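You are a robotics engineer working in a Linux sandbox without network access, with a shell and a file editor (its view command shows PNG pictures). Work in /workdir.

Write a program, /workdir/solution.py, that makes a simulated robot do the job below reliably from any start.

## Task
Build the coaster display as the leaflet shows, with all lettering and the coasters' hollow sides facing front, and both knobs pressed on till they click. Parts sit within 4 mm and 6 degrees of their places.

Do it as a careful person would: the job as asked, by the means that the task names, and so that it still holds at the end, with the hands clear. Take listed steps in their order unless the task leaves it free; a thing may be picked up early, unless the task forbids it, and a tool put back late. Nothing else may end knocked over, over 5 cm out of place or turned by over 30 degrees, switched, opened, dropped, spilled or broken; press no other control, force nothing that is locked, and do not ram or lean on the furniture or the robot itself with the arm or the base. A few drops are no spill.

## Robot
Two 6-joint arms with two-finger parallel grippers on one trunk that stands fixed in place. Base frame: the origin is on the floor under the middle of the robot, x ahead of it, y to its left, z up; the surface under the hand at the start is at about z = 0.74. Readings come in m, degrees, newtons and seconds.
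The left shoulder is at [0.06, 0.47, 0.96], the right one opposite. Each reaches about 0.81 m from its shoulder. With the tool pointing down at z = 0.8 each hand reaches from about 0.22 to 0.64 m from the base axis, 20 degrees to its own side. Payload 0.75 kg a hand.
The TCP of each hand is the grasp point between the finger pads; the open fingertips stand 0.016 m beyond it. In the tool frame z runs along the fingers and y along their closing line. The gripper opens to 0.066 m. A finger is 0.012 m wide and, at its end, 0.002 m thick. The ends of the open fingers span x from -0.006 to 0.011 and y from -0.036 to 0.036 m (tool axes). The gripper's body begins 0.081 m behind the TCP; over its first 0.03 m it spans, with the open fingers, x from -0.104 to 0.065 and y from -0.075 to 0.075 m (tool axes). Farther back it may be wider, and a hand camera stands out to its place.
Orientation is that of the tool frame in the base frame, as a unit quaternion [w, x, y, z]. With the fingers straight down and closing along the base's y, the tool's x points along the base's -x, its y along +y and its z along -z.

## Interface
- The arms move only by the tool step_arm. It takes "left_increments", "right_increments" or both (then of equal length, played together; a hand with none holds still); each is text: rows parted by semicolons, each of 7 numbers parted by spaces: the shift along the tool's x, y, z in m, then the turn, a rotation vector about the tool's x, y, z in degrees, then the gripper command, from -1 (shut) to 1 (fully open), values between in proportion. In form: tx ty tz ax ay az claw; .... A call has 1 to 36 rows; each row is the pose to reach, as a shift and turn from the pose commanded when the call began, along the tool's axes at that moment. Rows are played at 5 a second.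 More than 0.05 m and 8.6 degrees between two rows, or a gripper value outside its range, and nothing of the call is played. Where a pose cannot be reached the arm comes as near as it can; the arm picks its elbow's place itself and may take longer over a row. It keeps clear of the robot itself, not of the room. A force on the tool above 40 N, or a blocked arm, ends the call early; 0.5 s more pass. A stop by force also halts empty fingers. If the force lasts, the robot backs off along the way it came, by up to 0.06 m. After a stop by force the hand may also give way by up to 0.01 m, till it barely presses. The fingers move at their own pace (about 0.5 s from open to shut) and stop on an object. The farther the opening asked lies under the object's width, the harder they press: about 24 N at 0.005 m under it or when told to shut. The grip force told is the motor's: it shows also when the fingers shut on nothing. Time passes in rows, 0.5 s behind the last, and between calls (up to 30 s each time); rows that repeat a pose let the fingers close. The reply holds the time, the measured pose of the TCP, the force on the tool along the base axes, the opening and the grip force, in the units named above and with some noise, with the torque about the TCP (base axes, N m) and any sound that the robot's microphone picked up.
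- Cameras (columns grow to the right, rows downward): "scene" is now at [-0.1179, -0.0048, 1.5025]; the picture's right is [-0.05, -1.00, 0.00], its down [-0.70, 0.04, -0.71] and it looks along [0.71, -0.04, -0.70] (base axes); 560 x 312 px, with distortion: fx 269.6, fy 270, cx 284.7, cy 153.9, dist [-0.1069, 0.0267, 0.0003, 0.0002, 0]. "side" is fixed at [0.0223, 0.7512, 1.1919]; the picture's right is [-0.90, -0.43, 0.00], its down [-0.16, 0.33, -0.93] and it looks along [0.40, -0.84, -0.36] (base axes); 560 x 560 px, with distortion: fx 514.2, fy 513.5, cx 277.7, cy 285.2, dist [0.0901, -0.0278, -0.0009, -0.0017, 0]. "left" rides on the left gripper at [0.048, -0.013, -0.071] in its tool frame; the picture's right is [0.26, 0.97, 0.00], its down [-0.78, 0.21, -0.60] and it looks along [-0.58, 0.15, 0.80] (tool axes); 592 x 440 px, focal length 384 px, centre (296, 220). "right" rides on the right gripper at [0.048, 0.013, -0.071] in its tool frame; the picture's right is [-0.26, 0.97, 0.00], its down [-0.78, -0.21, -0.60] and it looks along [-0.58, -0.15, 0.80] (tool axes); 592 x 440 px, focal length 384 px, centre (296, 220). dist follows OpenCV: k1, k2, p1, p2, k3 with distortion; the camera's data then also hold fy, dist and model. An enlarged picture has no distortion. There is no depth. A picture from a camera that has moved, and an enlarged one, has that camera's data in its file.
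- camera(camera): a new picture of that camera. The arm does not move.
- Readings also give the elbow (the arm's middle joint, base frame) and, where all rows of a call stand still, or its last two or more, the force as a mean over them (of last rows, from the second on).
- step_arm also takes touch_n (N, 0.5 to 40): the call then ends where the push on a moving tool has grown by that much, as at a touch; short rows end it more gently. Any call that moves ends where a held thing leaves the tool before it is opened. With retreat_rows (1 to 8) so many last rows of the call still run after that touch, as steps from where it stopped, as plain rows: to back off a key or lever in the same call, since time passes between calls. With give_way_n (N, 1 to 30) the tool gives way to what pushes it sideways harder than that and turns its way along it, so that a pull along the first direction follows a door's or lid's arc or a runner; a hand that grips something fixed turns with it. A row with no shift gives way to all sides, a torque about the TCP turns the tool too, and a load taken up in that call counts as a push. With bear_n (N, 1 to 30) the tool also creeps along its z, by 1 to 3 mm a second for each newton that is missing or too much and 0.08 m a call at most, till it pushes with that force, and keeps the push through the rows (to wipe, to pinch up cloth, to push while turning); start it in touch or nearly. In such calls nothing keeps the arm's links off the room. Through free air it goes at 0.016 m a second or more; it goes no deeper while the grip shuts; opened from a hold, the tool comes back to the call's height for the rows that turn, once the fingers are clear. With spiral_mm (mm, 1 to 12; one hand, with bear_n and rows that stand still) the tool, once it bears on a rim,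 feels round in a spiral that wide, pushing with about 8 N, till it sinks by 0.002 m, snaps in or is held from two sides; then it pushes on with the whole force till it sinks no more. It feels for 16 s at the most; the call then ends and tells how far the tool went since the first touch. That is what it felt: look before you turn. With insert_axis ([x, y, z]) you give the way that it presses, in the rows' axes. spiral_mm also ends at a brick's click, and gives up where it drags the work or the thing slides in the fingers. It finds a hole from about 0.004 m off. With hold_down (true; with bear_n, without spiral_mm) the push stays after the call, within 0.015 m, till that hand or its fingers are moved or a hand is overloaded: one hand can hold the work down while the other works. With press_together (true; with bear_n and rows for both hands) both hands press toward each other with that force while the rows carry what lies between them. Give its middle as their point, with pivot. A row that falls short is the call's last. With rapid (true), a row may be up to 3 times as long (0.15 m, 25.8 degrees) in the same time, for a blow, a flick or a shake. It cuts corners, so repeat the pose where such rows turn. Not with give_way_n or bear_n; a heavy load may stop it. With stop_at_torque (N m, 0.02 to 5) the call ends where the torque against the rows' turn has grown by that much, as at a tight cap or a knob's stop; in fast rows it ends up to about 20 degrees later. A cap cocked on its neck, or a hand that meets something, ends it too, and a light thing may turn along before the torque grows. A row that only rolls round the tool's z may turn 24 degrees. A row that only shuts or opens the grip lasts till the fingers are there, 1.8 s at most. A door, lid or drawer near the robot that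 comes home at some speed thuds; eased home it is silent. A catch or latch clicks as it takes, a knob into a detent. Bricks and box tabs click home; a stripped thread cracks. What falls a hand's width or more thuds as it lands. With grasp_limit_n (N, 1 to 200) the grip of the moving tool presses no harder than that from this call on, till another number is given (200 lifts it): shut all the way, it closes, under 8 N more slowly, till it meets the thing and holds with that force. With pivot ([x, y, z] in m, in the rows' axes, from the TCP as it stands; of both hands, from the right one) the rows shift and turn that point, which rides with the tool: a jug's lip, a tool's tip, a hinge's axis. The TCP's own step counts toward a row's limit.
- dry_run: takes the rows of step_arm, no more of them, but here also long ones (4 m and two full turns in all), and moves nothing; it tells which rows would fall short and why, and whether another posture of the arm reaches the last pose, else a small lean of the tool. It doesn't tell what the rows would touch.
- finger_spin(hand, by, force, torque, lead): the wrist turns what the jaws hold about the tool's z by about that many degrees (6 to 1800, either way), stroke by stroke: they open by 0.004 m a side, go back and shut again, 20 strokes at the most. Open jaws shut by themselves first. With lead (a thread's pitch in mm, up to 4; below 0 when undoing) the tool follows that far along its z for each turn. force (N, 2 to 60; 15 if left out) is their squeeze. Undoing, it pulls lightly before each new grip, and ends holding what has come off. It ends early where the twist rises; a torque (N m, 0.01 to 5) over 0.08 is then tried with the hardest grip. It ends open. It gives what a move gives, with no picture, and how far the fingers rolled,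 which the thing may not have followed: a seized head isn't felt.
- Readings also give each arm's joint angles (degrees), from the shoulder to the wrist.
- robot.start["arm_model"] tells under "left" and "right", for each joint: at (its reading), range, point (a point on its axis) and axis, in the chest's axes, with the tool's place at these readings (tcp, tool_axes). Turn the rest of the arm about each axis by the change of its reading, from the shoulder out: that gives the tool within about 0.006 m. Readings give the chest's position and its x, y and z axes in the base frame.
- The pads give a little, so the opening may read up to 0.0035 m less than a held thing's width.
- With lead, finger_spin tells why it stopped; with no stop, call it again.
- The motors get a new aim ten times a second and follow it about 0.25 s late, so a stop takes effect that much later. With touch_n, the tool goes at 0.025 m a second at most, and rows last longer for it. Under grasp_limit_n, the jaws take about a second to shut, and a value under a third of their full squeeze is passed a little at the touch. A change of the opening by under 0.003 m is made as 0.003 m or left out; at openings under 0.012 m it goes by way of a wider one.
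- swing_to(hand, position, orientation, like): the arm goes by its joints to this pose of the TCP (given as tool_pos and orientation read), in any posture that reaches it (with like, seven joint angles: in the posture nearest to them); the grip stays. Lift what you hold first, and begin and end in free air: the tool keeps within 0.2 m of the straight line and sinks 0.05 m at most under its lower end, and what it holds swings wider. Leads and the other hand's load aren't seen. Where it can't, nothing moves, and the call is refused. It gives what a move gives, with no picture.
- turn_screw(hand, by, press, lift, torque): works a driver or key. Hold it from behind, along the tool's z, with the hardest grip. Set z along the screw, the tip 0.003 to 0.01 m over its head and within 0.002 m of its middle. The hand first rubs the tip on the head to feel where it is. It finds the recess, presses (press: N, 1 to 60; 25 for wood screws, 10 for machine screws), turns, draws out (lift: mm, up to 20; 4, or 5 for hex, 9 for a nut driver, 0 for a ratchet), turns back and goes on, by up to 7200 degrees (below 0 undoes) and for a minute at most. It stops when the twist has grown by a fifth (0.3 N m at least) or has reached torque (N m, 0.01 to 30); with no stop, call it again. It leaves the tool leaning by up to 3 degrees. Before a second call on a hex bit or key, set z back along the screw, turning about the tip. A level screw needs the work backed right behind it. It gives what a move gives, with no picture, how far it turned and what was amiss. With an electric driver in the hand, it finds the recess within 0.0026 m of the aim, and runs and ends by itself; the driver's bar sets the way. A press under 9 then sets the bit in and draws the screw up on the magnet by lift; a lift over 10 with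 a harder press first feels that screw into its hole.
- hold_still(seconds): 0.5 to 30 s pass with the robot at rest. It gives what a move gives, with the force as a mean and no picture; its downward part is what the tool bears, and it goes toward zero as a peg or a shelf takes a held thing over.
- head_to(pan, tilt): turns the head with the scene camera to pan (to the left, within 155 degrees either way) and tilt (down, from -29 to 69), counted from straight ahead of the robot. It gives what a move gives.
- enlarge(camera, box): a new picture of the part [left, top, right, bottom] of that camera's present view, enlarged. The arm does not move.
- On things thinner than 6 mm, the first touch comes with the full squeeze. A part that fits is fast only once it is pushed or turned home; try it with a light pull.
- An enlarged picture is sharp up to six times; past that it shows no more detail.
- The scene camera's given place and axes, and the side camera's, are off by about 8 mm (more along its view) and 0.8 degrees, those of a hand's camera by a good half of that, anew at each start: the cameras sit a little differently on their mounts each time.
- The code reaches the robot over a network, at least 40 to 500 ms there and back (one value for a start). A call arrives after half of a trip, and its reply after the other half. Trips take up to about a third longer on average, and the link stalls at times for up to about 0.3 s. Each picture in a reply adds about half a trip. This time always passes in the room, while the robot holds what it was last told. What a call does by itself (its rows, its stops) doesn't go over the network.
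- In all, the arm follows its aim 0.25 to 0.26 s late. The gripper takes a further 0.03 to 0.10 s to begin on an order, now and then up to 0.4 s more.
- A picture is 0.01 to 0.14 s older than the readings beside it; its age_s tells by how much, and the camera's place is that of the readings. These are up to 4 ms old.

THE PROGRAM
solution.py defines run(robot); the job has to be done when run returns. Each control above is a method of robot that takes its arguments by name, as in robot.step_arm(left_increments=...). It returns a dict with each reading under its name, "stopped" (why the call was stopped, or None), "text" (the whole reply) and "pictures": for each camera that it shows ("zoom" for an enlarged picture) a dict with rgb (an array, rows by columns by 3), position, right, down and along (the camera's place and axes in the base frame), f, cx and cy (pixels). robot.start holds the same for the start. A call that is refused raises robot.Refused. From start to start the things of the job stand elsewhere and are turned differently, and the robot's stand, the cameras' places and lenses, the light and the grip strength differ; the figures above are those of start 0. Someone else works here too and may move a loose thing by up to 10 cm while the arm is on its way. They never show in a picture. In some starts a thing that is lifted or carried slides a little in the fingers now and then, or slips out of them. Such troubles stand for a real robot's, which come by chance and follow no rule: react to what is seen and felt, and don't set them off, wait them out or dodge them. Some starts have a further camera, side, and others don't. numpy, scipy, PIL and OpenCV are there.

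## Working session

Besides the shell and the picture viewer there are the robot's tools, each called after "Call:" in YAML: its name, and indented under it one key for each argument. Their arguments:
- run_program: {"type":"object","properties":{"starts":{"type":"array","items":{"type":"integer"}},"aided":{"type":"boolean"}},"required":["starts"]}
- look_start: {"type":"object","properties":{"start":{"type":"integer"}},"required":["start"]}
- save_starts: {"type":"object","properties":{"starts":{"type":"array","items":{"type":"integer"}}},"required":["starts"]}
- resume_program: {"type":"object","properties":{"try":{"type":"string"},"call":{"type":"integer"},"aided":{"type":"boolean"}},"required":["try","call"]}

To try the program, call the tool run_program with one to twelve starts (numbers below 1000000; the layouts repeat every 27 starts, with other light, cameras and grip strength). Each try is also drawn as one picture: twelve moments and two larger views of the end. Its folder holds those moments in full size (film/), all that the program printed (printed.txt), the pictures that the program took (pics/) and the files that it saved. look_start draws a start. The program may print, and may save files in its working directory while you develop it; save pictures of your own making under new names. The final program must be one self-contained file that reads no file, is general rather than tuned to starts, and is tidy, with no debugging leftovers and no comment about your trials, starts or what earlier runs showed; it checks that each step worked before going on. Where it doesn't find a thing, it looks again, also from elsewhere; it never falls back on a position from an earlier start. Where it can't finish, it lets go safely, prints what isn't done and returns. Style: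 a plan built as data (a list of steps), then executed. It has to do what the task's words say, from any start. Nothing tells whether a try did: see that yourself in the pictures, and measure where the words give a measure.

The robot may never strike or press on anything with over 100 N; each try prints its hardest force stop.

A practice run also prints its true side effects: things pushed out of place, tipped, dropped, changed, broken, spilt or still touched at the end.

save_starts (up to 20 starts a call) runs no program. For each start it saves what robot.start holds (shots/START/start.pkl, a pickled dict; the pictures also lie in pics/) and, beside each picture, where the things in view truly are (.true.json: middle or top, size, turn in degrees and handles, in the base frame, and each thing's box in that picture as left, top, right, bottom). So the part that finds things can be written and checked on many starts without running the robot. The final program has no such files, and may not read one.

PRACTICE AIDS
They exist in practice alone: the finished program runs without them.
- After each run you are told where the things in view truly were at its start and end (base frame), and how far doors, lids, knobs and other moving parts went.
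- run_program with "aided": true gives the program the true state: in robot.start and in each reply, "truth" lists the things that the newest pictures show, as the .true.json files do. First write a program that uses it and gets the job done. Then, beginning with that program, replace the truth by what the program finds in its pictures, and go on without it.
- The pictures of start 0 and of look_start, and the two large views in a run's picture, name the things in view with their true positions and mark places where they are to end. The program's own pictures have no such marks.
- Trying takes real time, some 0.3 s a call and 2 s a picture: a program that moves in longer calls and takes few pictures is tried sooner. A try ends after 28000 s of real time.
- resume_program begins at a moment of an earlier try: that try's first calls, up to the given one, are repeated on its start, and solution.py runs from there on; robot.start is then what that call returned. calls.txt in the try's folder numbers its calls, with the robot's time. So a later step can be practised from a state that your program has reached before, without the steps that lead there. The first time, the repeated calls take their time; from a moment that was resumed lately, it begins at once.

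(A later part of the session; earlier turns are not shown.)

```bash
cd /workdir; cat src/90_plan.py; cat src/80_skills.py
```

```text
# ---------------------------------------------------------------------------
# The steps
# ---------------------------------------------------------------------------

def building_site(bench):
    """Where on the board the plinth is within easy reach of both hands."""
    board = bench["board"]
    x, y = board.T[:2, 3] / MM
    turned = abs(heading(bench["plinth"].T)) > np.pi / 2
    return Place(board, at(max(-100, 360 - x), np.clip(-y, -35, 35), PLINTH_HEIGHT, 180 * turned))


def place_of(bench, name):
    """The place of a part in the display; post 1 and knob 1 go on the robot's right."""
    plinth, (kind, *number) = bench["plinth"], name.split()
    sink = KINDS[bench[name].kind].sink * MM
    if kind == "knob":
        return Place(bench[f"post {number[0]}"], inv(SEATS["post 1"]) @ SEATS["knob 1"], sink)
    if kind == "post" and plinth.T[1, 1] < 0:
        name = f"post {3 - int(number[0])}"
    return Place(plinth, SEATS[name], sink)


def find_things(bench):
    for arm in bench.arms:
        bench.machine.swing(arm, HOME)
    for pan, tilt in ((0, 52), (14, 48), (-14, 48), (0, 60)):
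        bench.turn_head(pan, tilt)
        if bench.survey():
            return
    bench.things.clear()
    raise Failed("the kit is not in sight")


def views_of(bench, point, paint):
    """Pictures of a place from four sides and from the head, for seeking a paint."""
    arm, views = bench.arms[int(point[1] < 0)], []
    make_room(bench, arm)
    bench.machine.grip([arm], FULL_OPENING)
    x, y = np.clip([point[0], abs(point[1])], [0.38, 0.1], [0.55, 0.4])
    for q in viewpoints(bench, arm, point, ([x - 0.2, y - 0.2, 0.93], [x + 0.12, y + 0.2, 1.1]), 4):
        travel(bench, arm, q)
        views.append(bench.hand_view(arm, around=101))
        for finger in arm.bodies()[:2]:
            views[-1].blot(paint, finger.points)
    travel(bench, arm, HOME)
    return views + [bench.zoom(point[None], 0.25)]


def hunt(bench, part):
    """Looks for a lost part where it was last, and then all along the board."""
    last, paint = part.T, part.shape.paints[0]
    for point in (part.middle, *bench.on_board([0], (220, 440, 0, -220, -440))):
        views = views_of(bench, point, paint)
        shown = bench.find(part, views, point)
        if SEEN < shown < 0.8:
            point, part.T, part.base = part.middle, last, None
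            shown = bench.find(part, views + views_of(bench, point, paint), point)
        if shown > 0.6:
            return
        part.T, part.base = last, None
    raise Failed(f"the {part.name} is nowhere to be seen")


def locate(bench, name):
    """Makes sure that a loose part is where the model has it, and that a bar stands upright."""
    part = bench[name]
    if bench.is_loose(part):
        views = [bench.zoom(part.points, 0.12)]
        bench.follow(part, views)
        if agreement(views, part, bench.scene()) < SEEN:
            part.leave()
    slots = [old for old in (part.target, part.origin) if old and old.sink and part.kind != "knob"]
    if part.base is None and not any(bench.find_in_slot(part, slot) for slot in slots):
        hunt(bench, part)
    if part.kind in BARS and bench.is_loose(part):
        make_liftable(bench, part)
    if part.kind in BARS and not part.upright:
        spots = [(spot, cost + 2) for spot, cost in bar_spots(bench, part, clearings(bench))]
        set_upright(bench, part, bar_spots(bench, part, parkings(bench)) + spots)


def parkings(bench):
    """Places for a bar beside the board."""
    return [Place(bench.table, at(10, side * y, -BOARD_THICKNESS, yaw))
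            for side in (1, -1) for y in (445, 505) for yaw in (90, -90)]


def clearings(bench):
    """Places for a bar on the board, before or behind the plinth."""
    return [Place(bench["board"], at(x, yaw=yaw)) for x in span(140, 20) for yaw in (0, 180)]


def bar_spots(bench, bar, spots):
    """The spots that are free for a bar, each with the cost of mounting it from there."""
    site = building_site(bench)
    return onward_costs(bench, bar, spots, Place(site.base, site.seat @ SEATS[bar.name]),
                        [*bench.pile(bench["plinth"]), bench["riser"], bench["sign"]])


def make_liftable(bench, bar):
    """Drags a bar into the open if it leans, or if the fingers cannot get round its middle."""
    leans = abs(bar.T[2, [0, 2]]).max() < np.cos(10 * DEG)
    kind = KINDS[bar.kind] if bar.upright else fallen_grasp(bar)
    if leans or best_pick(bench, bar, kind).cost == np.inf:
        spots = [spot for spot in clearings(bench) + parkings(bench) if is_free(bench, bar, spot)]
        way = best_drag(bench, bar, spots)
        if way.cost < np.inf:
            drag(bench, bar, way)
            hunt(bench, bar)


def set_upright(bench, part, spots):
    """Picks up a part that has fallen over, turns it from hand to hand, and stands it in a spot."""
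    pick = best_pick(bench, part, fallen_grasp(part))
    ways = ways_on(bench, bench.other(pick.arm), part, spots)
    if not ways:
        raise Failed(f"there is no room to stand the {part.name} up")
    take(bench, part, pick)
    offer, way = best_meeting(bench, pick.arm, ways)
    hand_over(bench, pick.arm, offer, way)
    put(bench, way.arm, way.place)
    if part.kind != "post":
        hunt(bench, part)
    if not part.upright:
        raise Failed(f"the {part.name} is not the right way up yet")


def set_aside(bench, name):
    """Moves a part out of the plinth's way, if it is in it."""
    locate(bench, name)
    part, plinth, site = bench[name], bench["plinth"], building_site(bench)
    track = [Body(PLINTH, T) for T in between(plinth.T, site.T, np.linspace(0, 1, 5))]
    room = 12 * MM if part.kind == "knob" else 39 * MM
    if gap_between(carry(part.T, skin(part.shape)), track) > room:
        return
    if part.kind == "knob":
        spots = [Place(bench["board"], at(x, y)) for x in (0, 45) for y in (290, 330, 370)]
        spots = [(spot, 0) for spot in spots if is_free(bench, part, spot)]
    else:
        spots = bar_spots(bench, part, parkings(bench))
    move(bench, part, best_stopover(bench, part, spots))


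def draw_plinth_near(bench):
    """Brings the plinth within reach; feet that stand off the board are first lifted onto it."""
    plinth, inward = bench["plinth"], -bench["board"].T[:3, 0]
    if tilt_of(plinth) > 2 * DEG:
        if bench.overhang() > 12 * MM:
            slide_plinth(bench, shifted(plinth.T, inward * (bench.overhang() + 4 * MM)))
        on_board = shifted(levelled(plinth), inward * (bench.overhang() + 35 * MM))
        slide_plinth(bench, on_board, lifted=True)
    site = building_site(bench).T
    if norm(plinth.points - carry(site, PLINTH.points)).max() > 25 * MM:
        slide_plinth(bench, site)


def stopovers(bench, part):
    """Places where a hand can leave a part for the other hand, or for a fresh grip."""
    if part.kind in BARS:
        return clearings(bench) + parkings(bench)
    if part.kind == "knob":
        if bench["plinth"].T[0, 0] > 0:
            return [Place(bench["plinth"], at(-44, y)) for y in (-178, -140, -105, 105, 140, 178)]
        return [Place(bench["sign"], at(0, y, 40)) for y in span(120, 40)]
    return [place_of(bench, other.name) for other in bench.things.values()
            if other.kind == part.kind and other is not part]


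def bring_nearer(bench, part, place):
    """Moves a part to a spot from which it gets to its place far more easily, if there is one."""
    direct = best_carry(bench, part, part.T, place).cost
    if direct > 2.5:
        spots = onward_costs(bench, part, stopovers(bench, part), place)
        detour = best_stopover(bench, part, spots)
        by_both_hands = np.inf
        if part.kind in ("post", "tile") and not part.upright:
            by_both_hands = max(9, best_pick(bench, part, fallen_grasp(part)).cost)
        if by_both_hands < min(direct, detour.cost):
            set_upright(bench, part, [(place, 0), *spots])
        elif detour.cost < direct:
            move(bench, part, detour)


def mount(bench, name):
    """Puts a part in its place in the display, unless it is there; the sign needs its posts."""
    locate(bench, name)
    if name == "sign":
        for post in POSTS:
            mount(bench, post)
    part, place = bench[name], place_of(bench, name)
    if not rests_in(part, place):
        bring_nearer(bench, part, place)
    if not rests_in(part, place):
        move(bench, part, best_carry(bench, part, part.T, place))
    if part.kind == "tile":     # a hand near it hides too much of it
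        withdraw(bench)
        if not (bench.find_in_slot(part, place) and rests_in(part, place)):
            raise Failed(f"the {name} does not sit level in its slot")


def inspect(bench):
    """Looks over the finished display, with the hands clear of it."""
    withdraw(bench)
    views = [bench.zoom(carry(bench["plinth"].T, block((-65, 65), (0, y), (0, 200)) * MM))
             for y in (200, -200)]
    bench.blot_dark(views, [])
    bench.adjust(views, [], 6)
    for name in SEATS:
        if bench.is_gone(bench[name], views) or not rests_in(bench[name], place_of(bench, name)):
            raise Failed(f"the {name} is not in its place")


# Each step is an action and the parts that it is done to, one by one.
PLAN = [
    (find_things,),
    (calibrate,),
    (locate, "knob 1", "knob 2"),
    (set_aside, "riser", "sign", "knob 1", "knob 2"),
    (draw_plinth_near,),
    (mount, "riser"),
    (mount, "post 1", "post 2"),
    (mount, "black tile", "white tile"),
    (mount, "purple coaster", "blue coaster", "green coaster"),
    (mount, "yellow coaster", "orange coaster", "red coaster"),
    (mount, "sign"),
    (mount, "knob 1", "knob 2"),
    (inspect,),
]
TRIES = 6
# A picture that shows nothing of a thing can also leave the numerics with nothing to work on.
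TROUBLES = (Failed, ArithmeticError, LookupError, ValueError, cv2.error)


def recover(bench):
    """Frees the hands, takes them home and looks again where things are; tells whether it has."""
    for _ in range(TRIES):
        try:
            for arm in bench.arms:
                free_hand(bench, arm)
            if bench.things:
                withdraw(bench)
                bench.review()
            return True
        except TROUBLES as trouble:
            print(f"Trouble: {trouble}.")
    return False


def attempt(bench, action, *names):
    """Tries an action a few times, and tells whether it has worked.

    After every second failure, a loose part counts as lost, so that it is sought afresh.
    """
    for failures in range(TRIES):
        if failures and failures % 2 == 0 and names and bench.is_loose(bench[names[0]]):
            bench[names[0]].leave()
        try:
            action(bench, *names)
            return True
        except TROUBLES as trouble:
            print(f"Trouble: {trouble}.")
            if not recover(bench):
                break
    return False


def farthest_first(bench, names):
    """The order in which parts from one rack need not be carried over one another."""
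    rack = np.mean([bench[name].T[1, 3] for name in names])
    return sorted(names, key=lambda name: -abs(place_of(bench, name).T[1, 3] - rack))


def execute(bench):
    """Works through the plan, and returns the steps that are left undone."""
    for number, (action, *names) in enumerate(PLAN):
        if action is mount and bench[names[0]].kind != "knob":
            names = farthest_first(bench, names)
        for done in range(max(1, len(names))):
            if not attempt(bench, action, *names[done:done + 1]):
                return [(action, *names[done:]), *PLAN[number + 1:]]
    return []


def run(robot):
    undone = execute(Bench(Machine(robot)))
    for action, *names in undone:
        print(f"Not done: {action.__name__.replace('_', ' ')} {', '.join(names)}".strip())
    if not undone:
        print("The display is built.")


# ---------------------------------------------------------------------------
# Skills
# ---------------------------------------------------------------------------

def make_room(bench, arm):
    if not bench.other(arm).at_home:
        travel(bench, bench.other(arm), HOME)


def withdraw(bench):
    for arm in bench.arms:
        travel(bench, arm, HOME)


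def reach_for(bench, arm, part, kind, hold):
    """Brings the open fingers to either side of a part."""
    machine = bench.machine
    machine.grip([arm], kind.gap)
    travel(bench, arm, arm.solve(part.T @ hold @ BACK_OFF))
    if bench.is_loose(part) and bench.follow(part) or bench.look(arm, part, reach=12) < SEEN:
        raise Failed(f"the {part.name} is not where it was")
    machine.glide(arm, part.T @ hold @ at(z=-28), 0.004)
    leeway = 8 if part.kind in BARS else 5
    for short in (23, 18, 13, 8, 4, 1, 0):
        goal = part.T @ hold @ at(z=-short)
        machine.creep(arm, goal, 0.3)
        if norm((goal - arm.tool())[:3, 3]) > (leeway + short / 2) * MM:
            raise Failed(f"the {arm.side} hand does not get to the {part.name}")
    if bench.is_loose(part) and bench.follow(part):
        raise Failed(f"the {part.name} has been moved")


def check_grip(arm, part, kind):
    if abs(arm.opening / MM - kind.width + 1.5) > 4.5:
        raise Failed(f"the {arm.side} hand did not close on the {part.name}")


def take(bench, part, way):
    """Grips a part and lifts it clear."""
    machine, arm, kind = bench.machine, way.arm, way.kind
    if not np.isfinite(way.cost):
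        raise Failed(f"no hand can move the {part.name}")
    make_room(bench, arm)
    reach_for(bench, arm, part, kind, way.hold)
    machine.grip([arm], 0)
    machine.clicked = False
    part.leave(0 if bench.is_loose(part) else kind.sink * MM)
    check_grip(arm, part, kind)
    arm.clasp(part, kind, way.hold)
    machine.lift(arm, kind.sink * MM + HOVER)
    bench.look(arm, part)
    check_hold(arm)


def tool_for(arm, goal):
    """The tool's pose that puts the held part at a goal."""
    return goal @ inv(arm.in_hand)


class Lowering:
    """Brings a held part down into a place, by sight and by touch."""

    def __init__(self, bench, arm, place, aside):
        self.bench, self.machine, self.arm, self.part = bench, bench.machine, arm, arm.held
        self.aside = aside * [1, 1, 0]
        tools = tool_for(arm, place.T @ arm.kind.turns)
        cost = visit_costs(bench, arm, arm.kind, tools, [self.part])
        if not np.isfinite(cost).any():
            raise Failed(f"the {arm.side} hand cannot bring the {self.part.name} to its place")
        self.place = Place(place.base, place.seat @ arm.kind.turns[cost.argmin()], place.sink)

    def above(self, height):
        return shifted(tool_for(self.arm, self.place.T), self.aside + Z * height)

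    def offset(self):
        return (self.arm.tool() @ self.arm.in_hand - self.place.T)[:3, 3]

    def astray(self):
        return norm(self.offset()[:2]) > 7 * MM or self.offset()[2] < -5 * MM

    def watch(self):
        self.bench.look(self.arm, self.part, self.place.T)
        check_hold(self.arm)

    def approach(self):
        """Comes to just above the place, and returns the height last aimed at."""
        arm, sink = self.arm, self.place.sink
        travel(self.bench, arm, arm.solve(self.above(sink + HOVER + 12 * MM)))
        plinth = self.bench["plinth"]
        if self.place.base in self.bench.pile(plinth) and self.bench.follow(plinth):
            travel(self.bench, arm, arm.solve(self.above(sink + HOVER + 12 * MM)))
        self.watch()
        self.machine.glide(arm, self.above(sink + HOVER), 0.003)
        level, watched = sink + HOVER, False
        while self.offset()[2] > sink + 4 * MM and level > sink - 10 * MM:
            level -= 3 * MM
            self.machine.creep(arm, self.above(level))
            if not watched and self.offset()[2] < sink + 11 * MM:
                watched = True
                self.watch()
        return level

    def sink(self, level, enough):
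        """Goes down till the part rests no higher than enough; wiggles it where it catches."""
        arm, wiggles, stalls = self.arm, 0, 0
        while wiggles < 5 and level > -25 * MM:
            before = self.offset()[2]
            level -= 7 * MM if 6 * MM < before < self.place.sink - 8 * MM else 3 * MM
            self.machine.creep(arm, self.above(level), 0)
            stalls = stalls + 1 if self.offset()[2] > before - 1.2 * MM else 0
            while (stalls > 2 or stalls and arm.force[2] > 5) and wiggles < 5:
                before = self.offset()[2]
                if before < min(enough, (2.5 + 1.5 * wiggles) * MM):
                    return
                wiggles += 1
                toward = np.clip(-1000 * self.offset(), -2, 2) * [1, 1, 0]
                circle = ring(1.5 + 0.6 * wiggles, -wiggles / 2, sides=8) + toward
                self.machine.push(arm, self.above(level), [*circle, 0 * Z])
                if self.astray():
                    return
                stalls *= self.offset()[2] > before - 1.5 * MM

    def press(self):
        """Pushes down ever harder till a click is heard."""
        for force in (5, 10, 15, 20, 25, 30):
            self.machine.push(self.arm, self.above(0), [-Z * force] * 2)
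            if self.machine.clicked:
                return True
        return False


class Threading(Lowering):
    """Brings the sign down over both posts, which may lean a little in their holes."""

    def astray(self):
        now, due = carry(np.array([self.arm.tool() @ self.arm.in_hand, self.place.T]), SIGN_HOLES)
        return super().astray() or norm((now - due)[:, :2]).max() > 8 * MM

    def watch(self):
        super().watch()
        posts = sorted((self.bench[name] for name in POSTS), key=lambda post: post.T[1, 3])
        for post in posts:
            if self.bench.is_gone(post, self.bench.last_views):
                post.leave(KINDS["post"].sink * MM)
                raise Failed(f"the {post.name} has left its hole")
        if self.offset()[2] > self.place.sink:
            holes = carry(self.place.T, SIGN_HOLES)
            tips = np.vstack([carry(post.T, POST_TIP) for post in posts])
            onto = level_motion(holes[holes[:, 1].argsort()], tips)
            self.place.seat = inv(self.place.base.T) @ onto @ self.place.T

    def sink(self, level, enough):
        """Goes on only if both tips have entered; a sign with one end caught tilts and jams."""
        while -10 * MM < level - self.offset()[2] and self.offset()[2] > self.place.sink - 6 * MM:
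            level -= 3 * MM
            self.machine.creep(self.arm, self.above(level), 0)
        self.watch()
        if abs(self.part.T[2, 1]) < 1.5 * DEG and not self.astray():
            super().sink(level, enough)


def has_lost(arm):
    return arm.opening < (arm.kind.width - 5) * MM


def check_hold(arm):
    if has_lost(arm):
        raise Failed(f"the {arm.held.name} slipped out of the fingers")


def let_go(bench, arm, place):
    """Opens the fingers, draws them back and checks that the part has stayed in its place."""
    machine, part = bench.machine, arm.held
    machine.relax([arm])
    machine.grip([arm], arm.kind.gap)
    arm.held, part.base, part.T = None, place.base, place.T
    machine.glide(arm, arm.tool() @ BACK_OFF, 0.008)
    if bench.look(arm, part) < SEEN:
        part.base = None
    if part.base is None or place.base.kind != "post" and not rests_in(part, place):
        raise Failed(f"the {part.name} did not stay in its place")


def put(bench, arm, place):
    """Sets the held part into a place; a knob on a post is pressed till it clicks."""
    arm.held.target, snaps = place, place.base.kind == "post"
    enough = 7 * MM if snaps else np.clip(0.4 * place.sink, 4 * MM, 6 * MM)
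    drift, threads = np.zeros(3), arm.held.kind == "sign" and place.sink > 0
    for probe in np.array([0 * X, 0 * X, -X, X, Y, -Y]) * 2.5:
        aside = place.T[:3, :3] @ (probe - arm.kind.ahead * X) * MM - drift
        lowering = (Threading if threads else Lowering)(bench, arm, place, aside)
        bench.machine.clicked = False
        lowering.sink(lowering.approach(), enough)
        lowering.watch()
        home = lowering.offset()[2] < enough + 1 * MM and not lowering.astray()
        if snaps:
            home = bench.machine.clicked or home and lowering.press()
        if home:
            return let_go(bench, arm, lowering.place)
        drift = np.clip(lowering.offset() - lowering.aside, -2 * MM, 2 * MM)
        bench.machine.relax([arm])
        bench.machine.lift(arm, place.sink + HOVER - lowering.offset()[2])
    raise Failed(f"the {arm.held.name} does not go in")


def move(bench, part, way):
    take(bench, part, way)
    put(bench, way.arm, way.place)


def hand_over(bench, giver, offer, way):
    """Passes the held part to the other hand, at the joint angles of the offer."""
    machine, part = bench.machine, giver.held
    taker, kind, hold = way.arm, way.kind, way.hold
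    travel(bench, giver, offer)
    bench.look(giver, part)
    check_hold(giver)
    giver.held = None
    try:
        reach_for(bench, taker, part, kind, hold)
        machine.grip([taker], 0)
        check_grip(taker, part, kind)
    except Failed:
        giver.held = part
        free_hand(bench, taker)
        raise
    taker.clasp(part, kind, hold)
    machine.grip([giver], giver.kind.gap + 6 * MM)
    machine.glide(giver, giver.tool() @ BACK_OFF, 0.008)
    make_room(bench, taker)
    bench.look(taker, part)
    check_hold(taker)


def set_down(bench, arm):
    """Puts a held part back where it came from, or else on whatever is right below it."""
    machine = bench.machine
    machine.relax([arm])
    if arm.held.kind == "knob" and machine.clicked:
        return let_go(bench, arm, arm.held.target)
    try:
        machine.lift(arm, arm.kind.sink * MM + HOVER)
        machine.swing(arm, arm.q - sag(arm.q))
        put(bench, arm, arm.held.origin)
    except Failed:
        if arm.held:
            machine.touch_down(arm)


def free_hand(bench, arm):
    """Sets down what a hand holds, and draws it back from whatever it is at."""
    machine = bench.machine
    if arm.held and not has_lost(arm):
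        set_down(bench, arm)
    if arm.held:
        lost, arm.held = arm.held, None
        lost.T = arm.tool() @ arm.in_hand
        lost.T = shifted(lost.T, Z * (TABLE_TOP - lost.points[:, 2].min()))
    if not arm.at_home:
        machine.relax([arm])
        machine.grip([arm], min(FULL_OPENING, max(arm.gap, arm.opening + 14 * MM)))
        with suppress(Failed):
            machine.glide(arm, arm.tool() @ BACK_OFF, 0.008)
        machine.swing(arm, arm.q - sag(arm.q))


def drag(bench, bar, way):
    """Takes a bar by the fingertips, however it leans, and lays it down in the open."""
    machine, arm = bench.machine, way.arm
    make_room(bench, arm)
    reach_for(bench, arm, bar, way.kind, way.hold)
    machine.grip([arm], 0)
    bar.leave()
    arm.clasp(bar, replace(way.kind, width=max(arm.opening / MM, 16)), way.hold)
    check_hold(arm)
    machine.lift(arm, HOVER)
    travel(bench, arm, arm.solve(shifted(tool_for(arm, way.place.T), Z * HOVER)))
    machine.touch_down(arm)
    arm.held, arm.gap, bar.T = None, FULL_OPENING, way.place.T
    free_hand(bench, arm)


def tilt_of(plinth):
    """The angle by which the plinth's far side hangs lower than its near side."""
    return np.arcsin(plinth.T[0, 2])


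def levelled(plinth):
    """The plinth's pose once its far side is raised, about its nearer feet."""
    feet = at(-FEET * np.sign(plinth.T[0, 0]), 0, -PLINTH_HEIGHT)
    return pose((plinth.T @ feet)[:3, 3], Z * heading(plinth.T)) @ inv(feet)


def haul(bench, holds, T, forces):
    """Aims both hands at their holds on the plinth at pose T, and adds a force for each."""
    aims = {arm: arm.solve(T @ holds[arm]) - sag(arm.q) + arm.yielding(force)
            for arm, force in zip(holds, forces)}
    bench.machine.play({arm: [np.clip(aim, arm.q - MOST_LEAD, arm.q + MOST_LEAD)]
                        for arm, aim in aims.items()}, 0.006)


def raise_far_side(bench, holds):
    """Pulls up ever harder till the plinth's far feet clear the board; returns the force."""
    plinth = bench["plinth"]
    level = levelled(plinth)
    for force in range(6, 31, 2):
        haul(bench, holds, level, [Z * force] * 2)
        fit([bench.zoom(plinth.points)], [plinth], bench.scene(), [bench.play_of(plinth)])
        if tilt_of(plinth) < -0.7 * DEG:
            plinth.T = level
            return force
    raise Failed("the plinth's far side does not rise")


def slide_plinth(bench, goal, lifted=False):
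    """Slides the plinth to a goal with both hands, which take part of its weight."""
    machine, plinth = bench.machine, bench["plinth"]
    choice = [HANDLES[int(plinth.T[0, 0] < 0)]] if lifted else HANDLES
    handles = {arm: best_handle(bench, arm, goal, choice) for arm in bench.arms}
    make_room(bench, bench.arms[0])
    for arm, (handle, hold) in handles.items():
        reach_for(bench, arm, plinth, handle, hold)
    machine.grip(bench.arms, 0)
    for arm, (handle, _) in handles.items():
        check_grip(arm, plinth, handle)
    holds = {arm: inv(plinth.T) @ arm.tool() for arm in bench.arms}
    upward = Z * (raise_far_side(bench, holds) if lifted else 5)
    start, pulls = plinth.T, np.zeros((2, 3))
    spots = np.array([hold[:3, 3] for hold in holds.values()])
    for stride in np.r_[5, 10, np.full(40, 15)] * MM:
        left = norm((goal - plinth.T)[:2, 3])
        if left < 10 * MM:
            break
        target = between(plinth.T, goal, min(1, stride / left))
        haul(bench, holds, target, upward + pulls)
        for arm, (handle, _) in handles.items():
            check_grip(arm, plinth, handle)
        hands = np.array([arm.tool()[:3, 3] for arm in holds])
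        pulls = 0.9 * pulls + 200 * (carry(target, spots) - hands) * [1, 1, 0]
        pulls *= min(1, 22 / norm(pulls).max())
        plinth.T = level_motion(carry(start, spots), hands) @ start
    haul(bench, holds, plinth.T, 0 * pulls)
    machine.relax(bench.arms)
    for arm, (handle, _) in handles.items():
        machine.grip([arm], handle.gap)
        machine.glide(arm, arm.tool() @ BACK_OFF, 0.008)
    withdraw(bench)
    bench.review()
    if norm((goal - plinth.T)[:2, 3]) > 25 * MM or lifted and tilt_of(plinth) > 2 * DEG:
        raise Failed("the plinth did not follow the hands")
```

```bash
cd /workdir; cat src/50_bench.py
```

```text
# ---------------------------------------------------------------------------
# The model of the bench, and how it is kept up to date
# ---------------------------------------------------------------------------

SEEN = 0.4
TABLE_SPACE = np.array([[-0.2, -0.66, -0.03], [0.36, 0.66, 0.19]])      # from the board's middle


def rests_in(part, place):
    """Whether the model has a part in a place, the right way round."""
    off = abs(twist(inv(place.T @ KINDS[part.kind].turns) @ part.T)) / np.repeat([MM, DEG], 3)
    return part.base is place.base and (off < [7, 7, 7, 8, 15, 15]).all(1).any()


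class Bench:
    """All things on the table, and the cameras that watch them."""

    def __init__(self, machine):
        self.machine, self.arms = machine, machine.arms
        self.things = {}
        self.lens = self.head = self.white = self.table = self.last_views = None

    def __getitem__(self, name):
        return self.things[name]

    def add(self, name, kind, shape, T):
        self.things[name] = Body(shape, T, name, kind, self.things.get("board"))
        return self.things[name]

    def other(self, arm):
        return self.arms[arm is self.arms[0]]

    def scene(self):
        """Everything that can hide something, with held parts where their hands are."""
        for arm in self.arms:
            if arm.held:
                arm.held.T = arm.tool() @ arm.in_hand
        return [*self.things.values(), *(body for arm in self.arms for body in arm.bodies())]

    # Pictures

    def turn_head(self, pan, tilt):
        self.machine.call("head_to", pan=pan, tilt=tilt)
        self.lens = self.machine.call("camera", camera="scene")["pictures"]["scene"]
        self.head = stated_pose(self.lens)

    def zoom(self, points, margin=0.025):
        """An enlarged picture of the head camera that takes in these points."""
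        lens = self.lens
        local = carry(inv(self.head), points)
        rays = local[:, :2] / local[:, 2:]
        squared = np.minimum((rays * rays).sum(1, keepdims=True), 1.5)
        k1, k2 = lens.get("dist", (0, 0))[:2]
        distortion = 1 + k1 * squared + k2 * squared ** 2
        pixels = lens["f"] * rays * distortion + [lens["cx"], lens["cy"]]
        size = np.array(lens["rgb"].shape[1::-1])
        extent = np.ptp(pixels, axis=0) + 2 * margin * lens["f"] / local[:, 2].mean()
        half = size * np.clip((extent / size).max(), 1 / 6, 1) / 2
        middle = np.clip((pixels.min(0) + pixels.max(0)) / 2, half, size - half)
        box = [int(round(value)) for value in (*(middle - half), *(middle + half))]
        picture = self.machine.call("enlarge", camera="scene", box=box)["pictures"]["zoom"]
        if self.white is None:
            self.white = white_of(picture["rgb"])
        return View(picture, self.head, self.white)

    def hand_view(self, arm, **options):
        picture = self.machine.call("camera", camera=arm.side)["pictures"][arm.side]
        arm.read_picture(picture)
        if arm.white is None:
            arm.white = white_of(picture["rgb"])
        return View(picture, arm.tool() @ arm.mount, arm.white, **options)

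    def overview(self):
        """Enlarged pictures that cover the board and the table beside it."""
        board = self["board"].T
        return [self.zoom(carry(board, block((x - 90, x + 90), (y - 160, y + 160), (0, 50)) * MM))
                for x in (-90, 100) for y in (-300, 0, 300)]

    # Finding things

    def search(self, views, body, centres, reach, turn):
        """Finds a body within reach (mm) and turn (degrees) of some places; gives its score."""
        hands = [other for other in self.scene() if not other.kind]
        if body.upright and not body.propped:
            body.T = pose(body.T[:3, 3], Z * heading(body.T))
        start, results = shifted(body.T, -body.middle * [1, 1, 0]), []
        for centre, yaw in itertools.product(centres, span(turn, 10)):
            body.T = pose(centre * [1, 1, 0], Z * yaw * DEG) @ start
            for steps in ((reach, 5, min(turn, 4), 2), ((8, 8), 1.5, min(turn, 3), 0.5)):
                motion, score = sweep(views, [body], hands, flat_motions(body.middle, *steps))
                body.T = motion @ body.T
            results.append((score, body.T))
        score, body.T = best_of(results)
        return score

    def stand(self, body, view):
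        """Sets a body on what is under it, and keeps it on a view's line of sight."""
        board, ray = self["board"], body.middle - view.T[:3, 3]
        levels = [(board, board.T[2, 3] + FOOT_HEIGHT * MM * (body.kind == "plinth"))]
        if body.base not in (board, self.table):
            levels.insert(0, (body.base, body.points[:, 2].min()))
        if body.kind != "plinth":
            levels.append((self.table, board.T[2, 3] - BOARD_THICKNESS * MM))
        for body.base, level in levels:
            body.T = shifted(body.T, ray * (level - body.points[:, 2].min()) / ray[2])
            if gap_between(np.array([[*body.middle[:2], level - 3 * MM]]), [body.base]) < 0:
                return

    def on_board(self, xs, ys):
        return carry(self["board"].T, grid(xs, ys, [0]) * MM)

    def survey(self):
        """Finds the board and all parts, and calibrates the head camera on them."""
        top = TABLE_TOP / MM + BOARD_THICKNESS
        self.things = {}
        board = self.add("board", "board", BOARD, at(450, 0, top))
        if not self.find_board([self.zoom(block((200, 720), (-560, 560), (top, top + 60)) * MM)]):
            return False
        self.table, views = Body(SURROUNDINGS, board.T), self.overview()
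        self.name_racked_parts(views)
        wide = [self.zoom(board.points, 0.05)]
        for name, shape in (("riser", RISER), ("sign", SIGN)):
            self.search(wide, self.add(name, name, shape, board.T), [board.middle], (200, 130), 24)
        self.find_plinth(wide)
        self.find_knobs(wide)
        for reach in (10, 5):
            for name in ("riser", "sign", "knob 1", "knob 2"):
                self.stand(self[name], wide[0])
            self.adjust(views, [Free(views, self.head, 8, 0.8)], reach)
            self.head, self.table.T = views[0].T, board.T
        lettering = self.marks_seen(self["sign"], views)
        if lettering < 0:
            self["sign"].T = self["sign"].T @ at(yaw=180)
        return abs(lettering) > 0.07 and all(
            agreement(views, body, self.scene()) > SEEN
            for body in self.things.values() if body.kind != "knob")

    def is_loose(self, body):
        """Whether a thing merely stands on something, where anyone may move it."""
        if body.kind == "knob":
            return body.base is not None and body.base.kind != "post"
        return body.base in (self["board"], self.table) and (
            body.kind in ("plinth", *BARS) or not body.upright)

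    def blot_alike(self, body, views):
        """Keeps other things of the same paint from being taken for a body."""
        paint = body.shape.paints[0]
        solids = [carry(other.T, solid) for other in self.things.values() if other is not body
                  for its, solid in zip(other.shape.paints, other.shape.solids)
                  if its and its == paint]
        for view, points in itertools.product(views, solids):
            view.blot(paint, points)

    def follow(self, body, views=None):
        """Looks for a loose thing around its place in the model; tells whether it has moved."""
        before, base, riders = body.T, body.base, self.pile(body)[1:]
        views = views or [self.zoom(body.points, 0.12)]
        scene = self.scene()
        self.blot_alike(body, views)
        staying = sweep(views, [body], scene, flat_motions(body.middle, (4, 4), 1))[1]
        stayed = matches(views, body, scene)[0]
        turn = 0 if body.kind == "knob" and body.upright else 34
        moved = self.search(views, body, [body.middle], (115, 115), turn)
        shift = norm(body.points - carry(before, body.shape.points)).max()
        if moved > max(0.3, staying) and shift > 7 * MM:
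            if body.kind != "board" and not body.propped:
                self.stand(body, views[0])
            fit(views, [body], scene, [self.play_of(body)])
            for rider in riders:
                rider.T = body.T @ inv(before) @ rider.T
            good, count = matches(views, body, scene)
            if good > max(12, SEEN * count, stayed):
                return True
            for rider in riders:
                rider.T = before @ inv(body.T) @ rider.T
        body.T, body.base = before, base
        return False

    def bring_out_tiles(self, views):
        """Keeps table, plinth, board and shadows from being taken for a white or a black tile."""
        self.blot_dark(views, [])
        spots = self.on_board(span(170, 10), span(400, 10))
        for view in views:
            on_board = spots[view.sees(spots, None, self.things.values())]
            if len(on_board):
                value = cv2.GaussianBlur(view.rgb / view.white, (0, 0), 0.8).mean(-1)
                value /= np.percentile(view.colours(view.project(on_board)[0][None]).mean(-1), 65)
                for paint, limits in (("white", (1.17, 9)), ("black", (0, 0.58))):
                    like = view.maps[paint] * within(value, *limits, 0.1)
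                    view.maps[paint][:] = cv2.morphologyEx(like, cv2.MORPH_CLOSE, np.ones((7, 7)))
                view.blot("white", on_board, outside=True)
            view.blot("white", self["plinth"].points)

    def find(self, part, views, point):
        """Seeks a lost part near a point, however it lies; returns how much of it the views show.

        Where the views leave it open, the part is taken to have turned as little as may be.
        """
        back, side, _ = part.T[:3, :3].T
        scene, middle = list(self.things.values()), pose(part.shape.middle)
        self.blot_alike(part, views)
        if part.kind == "tile":
            self.bring_out_tiles(views)
        limits = self["board"].T[:3, 3] + TABLE_SPACE
        box = np.clip(np.clip(point, *limits) + [[-0.22], [0.22]], *limits)

        def tried(T, base=self.table, turn=None, favour=1.0):
            part.T, part.base = T, base
            for pixels in (14, 6):
                free = Free([part], pose(part.middle), 15, turn) if turn else self.play_of(part)
                fit(views, [part], scene, [free], pixels)
            good, count = matches(views, part, scene)
            favour += np.clip(self.marks_seen(part, views), -0.45, 0.25)
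            return (favour + 0.04 * part.T[:3, 0] @ back) * (good - 0.3 * count), part.T, base

        T = best_of(tried(T, turn=15) for T in likely_poses(views, part, scene, box))[1] @ middle
        T = T @ at(yaw=180 * (T[:3, 1] @ side < 0))
        rolls = spins(Y, 90)
        if part.kind == "tile":
            rolls = np.vstack([spins(X, 90), at(yaw=180) @ spins(X, 90)])
        standing = pose(T[:3, 3], Z * np.arctan2(-T[0, 1], T[1, 1]))
        _, T, part.base = best_of([
            *(tried(T @ roll @ inv(middle), turn=6) for roll in rolls),
            tried(standing @ inv(middle), turn=0.3, favour=1.15),
            *(tried(old.T, old.base, favour=1.2) for old in (part.origin, part.target) if old)])
        part.T = max(T @ KINDS[part.kind].turns, key=lambda T: T[2, 2] + 0.01 * T[:3, 0] @ back)
        good, count = matches(views, part, scene)
        self.keep_above_ground(part)
        return good / max(count, 60, 1.5 * part.shape.radius / MM)

    def find_in_slot(self, part, place):
        """Looks whether a part is in a slot, be it only by a corner; tells if it is."""
        last, part.T, part.base = part.T, place.T, place.base
        views, scene = [self.zoom(part.points)], self.scene()
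        self.blot_dark(views, [])
        self.blot_alike(part, views)

        def tried(T, favour):
            part.T = T
            fit(views, [part], scene, [self.play_of(part)], 5)
            good, count = matches(views, part, scene)
            ahead, _, above = carry(inv(T), part.middle[None])[0] - part.shape.middle
            return favour * good / max(count, 30) * (np.hypot(ahead, above) < 2 * MM), part.T

        caught = place.T @ CAUGHT_TILE if part.kind == "tile" else []
        shown, part.T = best_of([tried(place.T, 1), *(tried(T, 0.9) for T in caught)])
        if shown < 0.55:
            part.T, part.base = last, None
        return part.base is not None

    def keep_above_ground(self, part):
        local = carry(inv(self["board"].T), part.points) / MM
        ground = np.where((abs(local[:, :2]) < BOARD_REACH).all(1), 0, -BOARD_THICKNESS)
        part.T = shifted(part.T, Z * MM * max(0, *(ground - local[:, 2])))

    def review(self):
        """Brings the whole model up to date, with the hands out of the way."""
        for body in self.things.values():
            if body.kind == "board" or self.is_loose(body):
                self.follow(body)
        self.adjust(self.overview(), [], 8)

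    def adjust(self, views, frees, reach):
        """Fits all resting things, and the given frees, to the views."""
        board, *parts = self.things.values()
        for part in parts:
            if part.target and part.target.sink and rests_in(part, part.target):
                part.T = part.target.T
        together = Free([board, *parts], board.T, (10, 10, 0), (0, 0, 1))
        frees = [*frees, together, *map(self.play_of, parts)]
        fit(views, self.things.values(), self.scene(), frees, reach)

    def look(self, arm, part, goal=None, reach=8):
        """Corrects the arm, the part that it handles and the bench, from two fresh pictures.

        Returns how well the part's outline then agrees with them, or with the head's picture
        alone, as glare may hide the part's paint from the hand camera.
        """
        view = self.hand_view(arm)
        if arm.held:
            arm.square_held()
        scene = self.scene()
        poses = np.array([part.T, part.T if goal is None else goal])
        views = self.last_views = [view, self.zoom(np.vstack(carry(poses, part.shape.points)))]
        self.blot_dark(views, self.arms)
        frees = [Free([arm, view] + [arm.held] * bool(arm.held), arm.tool(), 1, 0.2),
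                 Free(self.pile(self["board"]), self["board"].T, (1.5, 1.5, 0), (0, 0, 0.2)),
                 Free(self.pile(self["plinth"]), self["plinth"].T, (1, 1, 0.1), (0.02, 0.02, 0.2)),
                 self.play_in_hand(arm) if part is arm.held else self.play_of(part)]
        if part.kind in ("sign", "knob"):
            frees += [self.play_of(self[name]) for name in POSTS]
        fit(views, self.things.values(), scene, frees, reach)
        if part is arm.held:
            self.find_in_hand(arm, views, scene)
        return max(agreement(views, part, scene), agreement(views[1:], part, scene))

    def blot_dark(self, views, arms):
        """Keeps the plinth's slots and the hands from being taken for the black tile."""
        dark = [carry(self["plinth"].T, mark) for mark in PLINTH.marks]
        dark += [carry(body.T, solid) for arm in arms for body in arm.bodies()[:3]
                 for solid in body.shape.solids]
        for view, points in itertools.product(views, dark):
            view.blot("black", points)

    def find_in_hand(self, arm, views, scene):
        """Tries whether the held part has slid or turned between the pads."""
        part, tool = arm.held, arm.tool()
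        good, count = matches(views, part, scene)
        options = [(good + max(0.08 * count, 12), part.T)]
        if good < 0.88 * count:
            turns = span(24, 3) * DEG * (part.kind not in ("coaster", "knob"))
            slides = untwist(grid(span(18, 3) * MM, [0], span(18, 3) * MM, [0], set(turns), [0]))
            swept = sweep(views, [part], scene, tool @ slides @ inv(tool), 3)[0]
            for part.T in np.array([swept, at(z=-14), at(z=-7), at(z=7)]) @ part.T:
                fit(views, [part], scene, [self.play_in_hand(arm)], 10)
                found, among = matches(views, part, scene)
                options.append((found * min(1, count / among), part.T))
        part.T = best_of(options)[1]
        arm.in_hand = inv(tool) @ part.T

    def play_in_hand(self, arm):
        """How far a held part may be from where the model has it: most of all along the pads."""
        part, tool = arm.held, arm.tool()
        frame = shifted(part.T, tool[:3, 3] - part.T[:3, 3])
        closing = abs(tool[:3, 1] @ frame[:3, :3])
        turn = np.interp(closing, (0, 1), arm.kind.wobble) * (1 - arm.kind.axis)
        return Free([part], frame, 2 - 1.6 * closing, turn)

    def is_gone(self, part, views):
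        """Whether views that ought to show a part show too little of it."""
        good, count = matches(views, part, self.scene())
        return count > 40 and good < SEEN * count

    def pile(self, body):
        """A body and all that rests on it."""
        return [body] + [upper for other in self.things.values() if other.base is body
                         for upper in self.pile(other)]

    def overhang(self):
        """By how much the plinth's farther feet stand beyond the edge of the board."""
        return (inv(self["board"].T) @ self["plinth"].T)[0, 3] + (FEET - BOARD_REACH[0]) * MM

    def play_of(self, body):
        """How far a resting body may be from where the model has it."""
        if not body.upright or body.propped or body.base is None:
            return Free([body], pose(body.middle), (5, 5, 2), 2)
        if body.kind == "plinth":
            nearer_feet = body.T @ at(-FEET * np.sign(body.T[0, 0]), 0, -PLINTH_HEIGHT)
            tilt = 4 if self.overhang() > -12 * MM else 0.02
            return Free([body], nearer_feet, (5, 5, 0.2), (0.02, tilt, 2))
        shift, turn = {
            "coaster": ((1, 2, 0.3), (0, 1, 0.5)), "tile": ((1, 1, 0.3), (0.2, 2, 1)),
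            "post": ((0.7, 0.7, 0.3), (1, 1, 0)), "knob": ((5, 5, 0), 0),
        }.get(body.kind, ((5, 5, 0), (0, 0, 2)))
        return Free([body], body.T, shift, turn)

    def name_racked_parts(self, views):
        """Tells by their paint which part stands in which slot; returns the parts."""
        board = self["board"].T
        for kind, shape_of, paints, slots in (("coaster", coaster_shape, COLOURS, COASTER_RACK),
                                              ("tile", tile_shape, ("black", "white"), TILE_RACK)):
            parts = [self.add(f"{paint} {kind}", kind, shape_of(paint), board @ slot)
                     for paint, slot in zip(paints, slots)]
            scores = np.zeros((len(slots), len(slots)))
            for place, stand_in in enumerate(parts):
                for line in outlines(views, [stand_in], self.scene()):
                    pixels = (line.pixels(stand_in.T) - 6 * line.normals)[None]
                    for row, paint in enumerate(paints):
                        scores[row, place] += line.view.likeness(paint, pixels).sum()
            order = max(itertools.permutations(range(len(slots))),
                        key=lambda order: scores[range(len(slots)), order].sum())
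            for part, place in zip(parts, order):
                part.T = board @ slots[place]
        for number, slot in enumerate(POST_STAND, 1):
            self.add(f"post {number}", "post", POST, board @ slot)
        return self.pile(self["board"])[1:]

    def marks_seen(self, part, views):
        """Above zero if a part's lettering or holes show where the model has them, else below."""
        marks = MARKED_FACES.get(part.name) or MARKED_FACES.get(part.kind)
        if not marks:
            return 0.0
        normal, *faces, ratio = marks
        faces, paint, vote = [carry(part.T, face * MM) for face in faces], part.shape.paints[0], 0.0
        for view in views:
            facing = part.T[:3, :3] @ normal @ unit(view.T[:3, 3] - part.middle)
            seen = [face[view.sees(face, paint, self.things.values())] for face in faces]
            share = min(len(some) / len(face) for some, face in zip(seen, faces))
            if share > 0.15 and facing > 0.2:
                light, dark = (view.colours(view.project(some)[0][None]).mean() for some in seen)
                vote += np.sign(light - ratio * dark) * facing * share
        return vote

    def find_board(self, views):
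        """Seeks the board by its edges, then by the parts in its racks, which stand out better."""
        board, results = self["board"], []
        self.search(views, board, [board.middle], (140, 160), 14)
        for board.T in board.T @ pose(np.outer(span(120, 20), X * MM)):
            racked = self.name_racked_parts(views)
            motions = flat_motions(board.middle, (10, 30), 2.5, 4, 0.5)
            motion, score = sweep(views, racked, [board, *racked], motions)
            results.append((score, motion @ board.T))
        score, board.T = best_of(results)
        group = [board, *self.name_racked_parts(views)]
        fit(views, group, group, [Free(group, board.T, (20, 20, 0), (0, 0, 2)),
                                  Free(views, self.head, 8, 0.8)], 6)
        self.head = views[0].T
        return score > 0.2

    def find_plinth(self, views):
        board, results = self["board"], []
        plinth = self.add("plinth", "plinth", PLINTH, board.T)
        for yaw in (0, 180):
            plinth.T = board.T @ at(z=PLINTH_HEIGHT, yaw=yaw)
            score = self.search(views, plinth, self.on_board([60], [0]), (160, 110), 24)
            results.append((score, plinth.T))
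        plinth.T = best_of(results)[1]

    def find_knobs(self, views):
        board = self["board"]
        for number in (1, 2):
            knob = self.add(f"knob {number}", "knob", KNOB, board.T)
            self.search(views, knob, self.on_board([0], [330]), (150, 200), 0)
            for view in views:
                view.blot("pink", knob.points)
        first, second = self["knob 1"], self["knob 2"]
        first.T, second.T = sorted((first.T, second.T), key=lambda T: T[1, 3])
```

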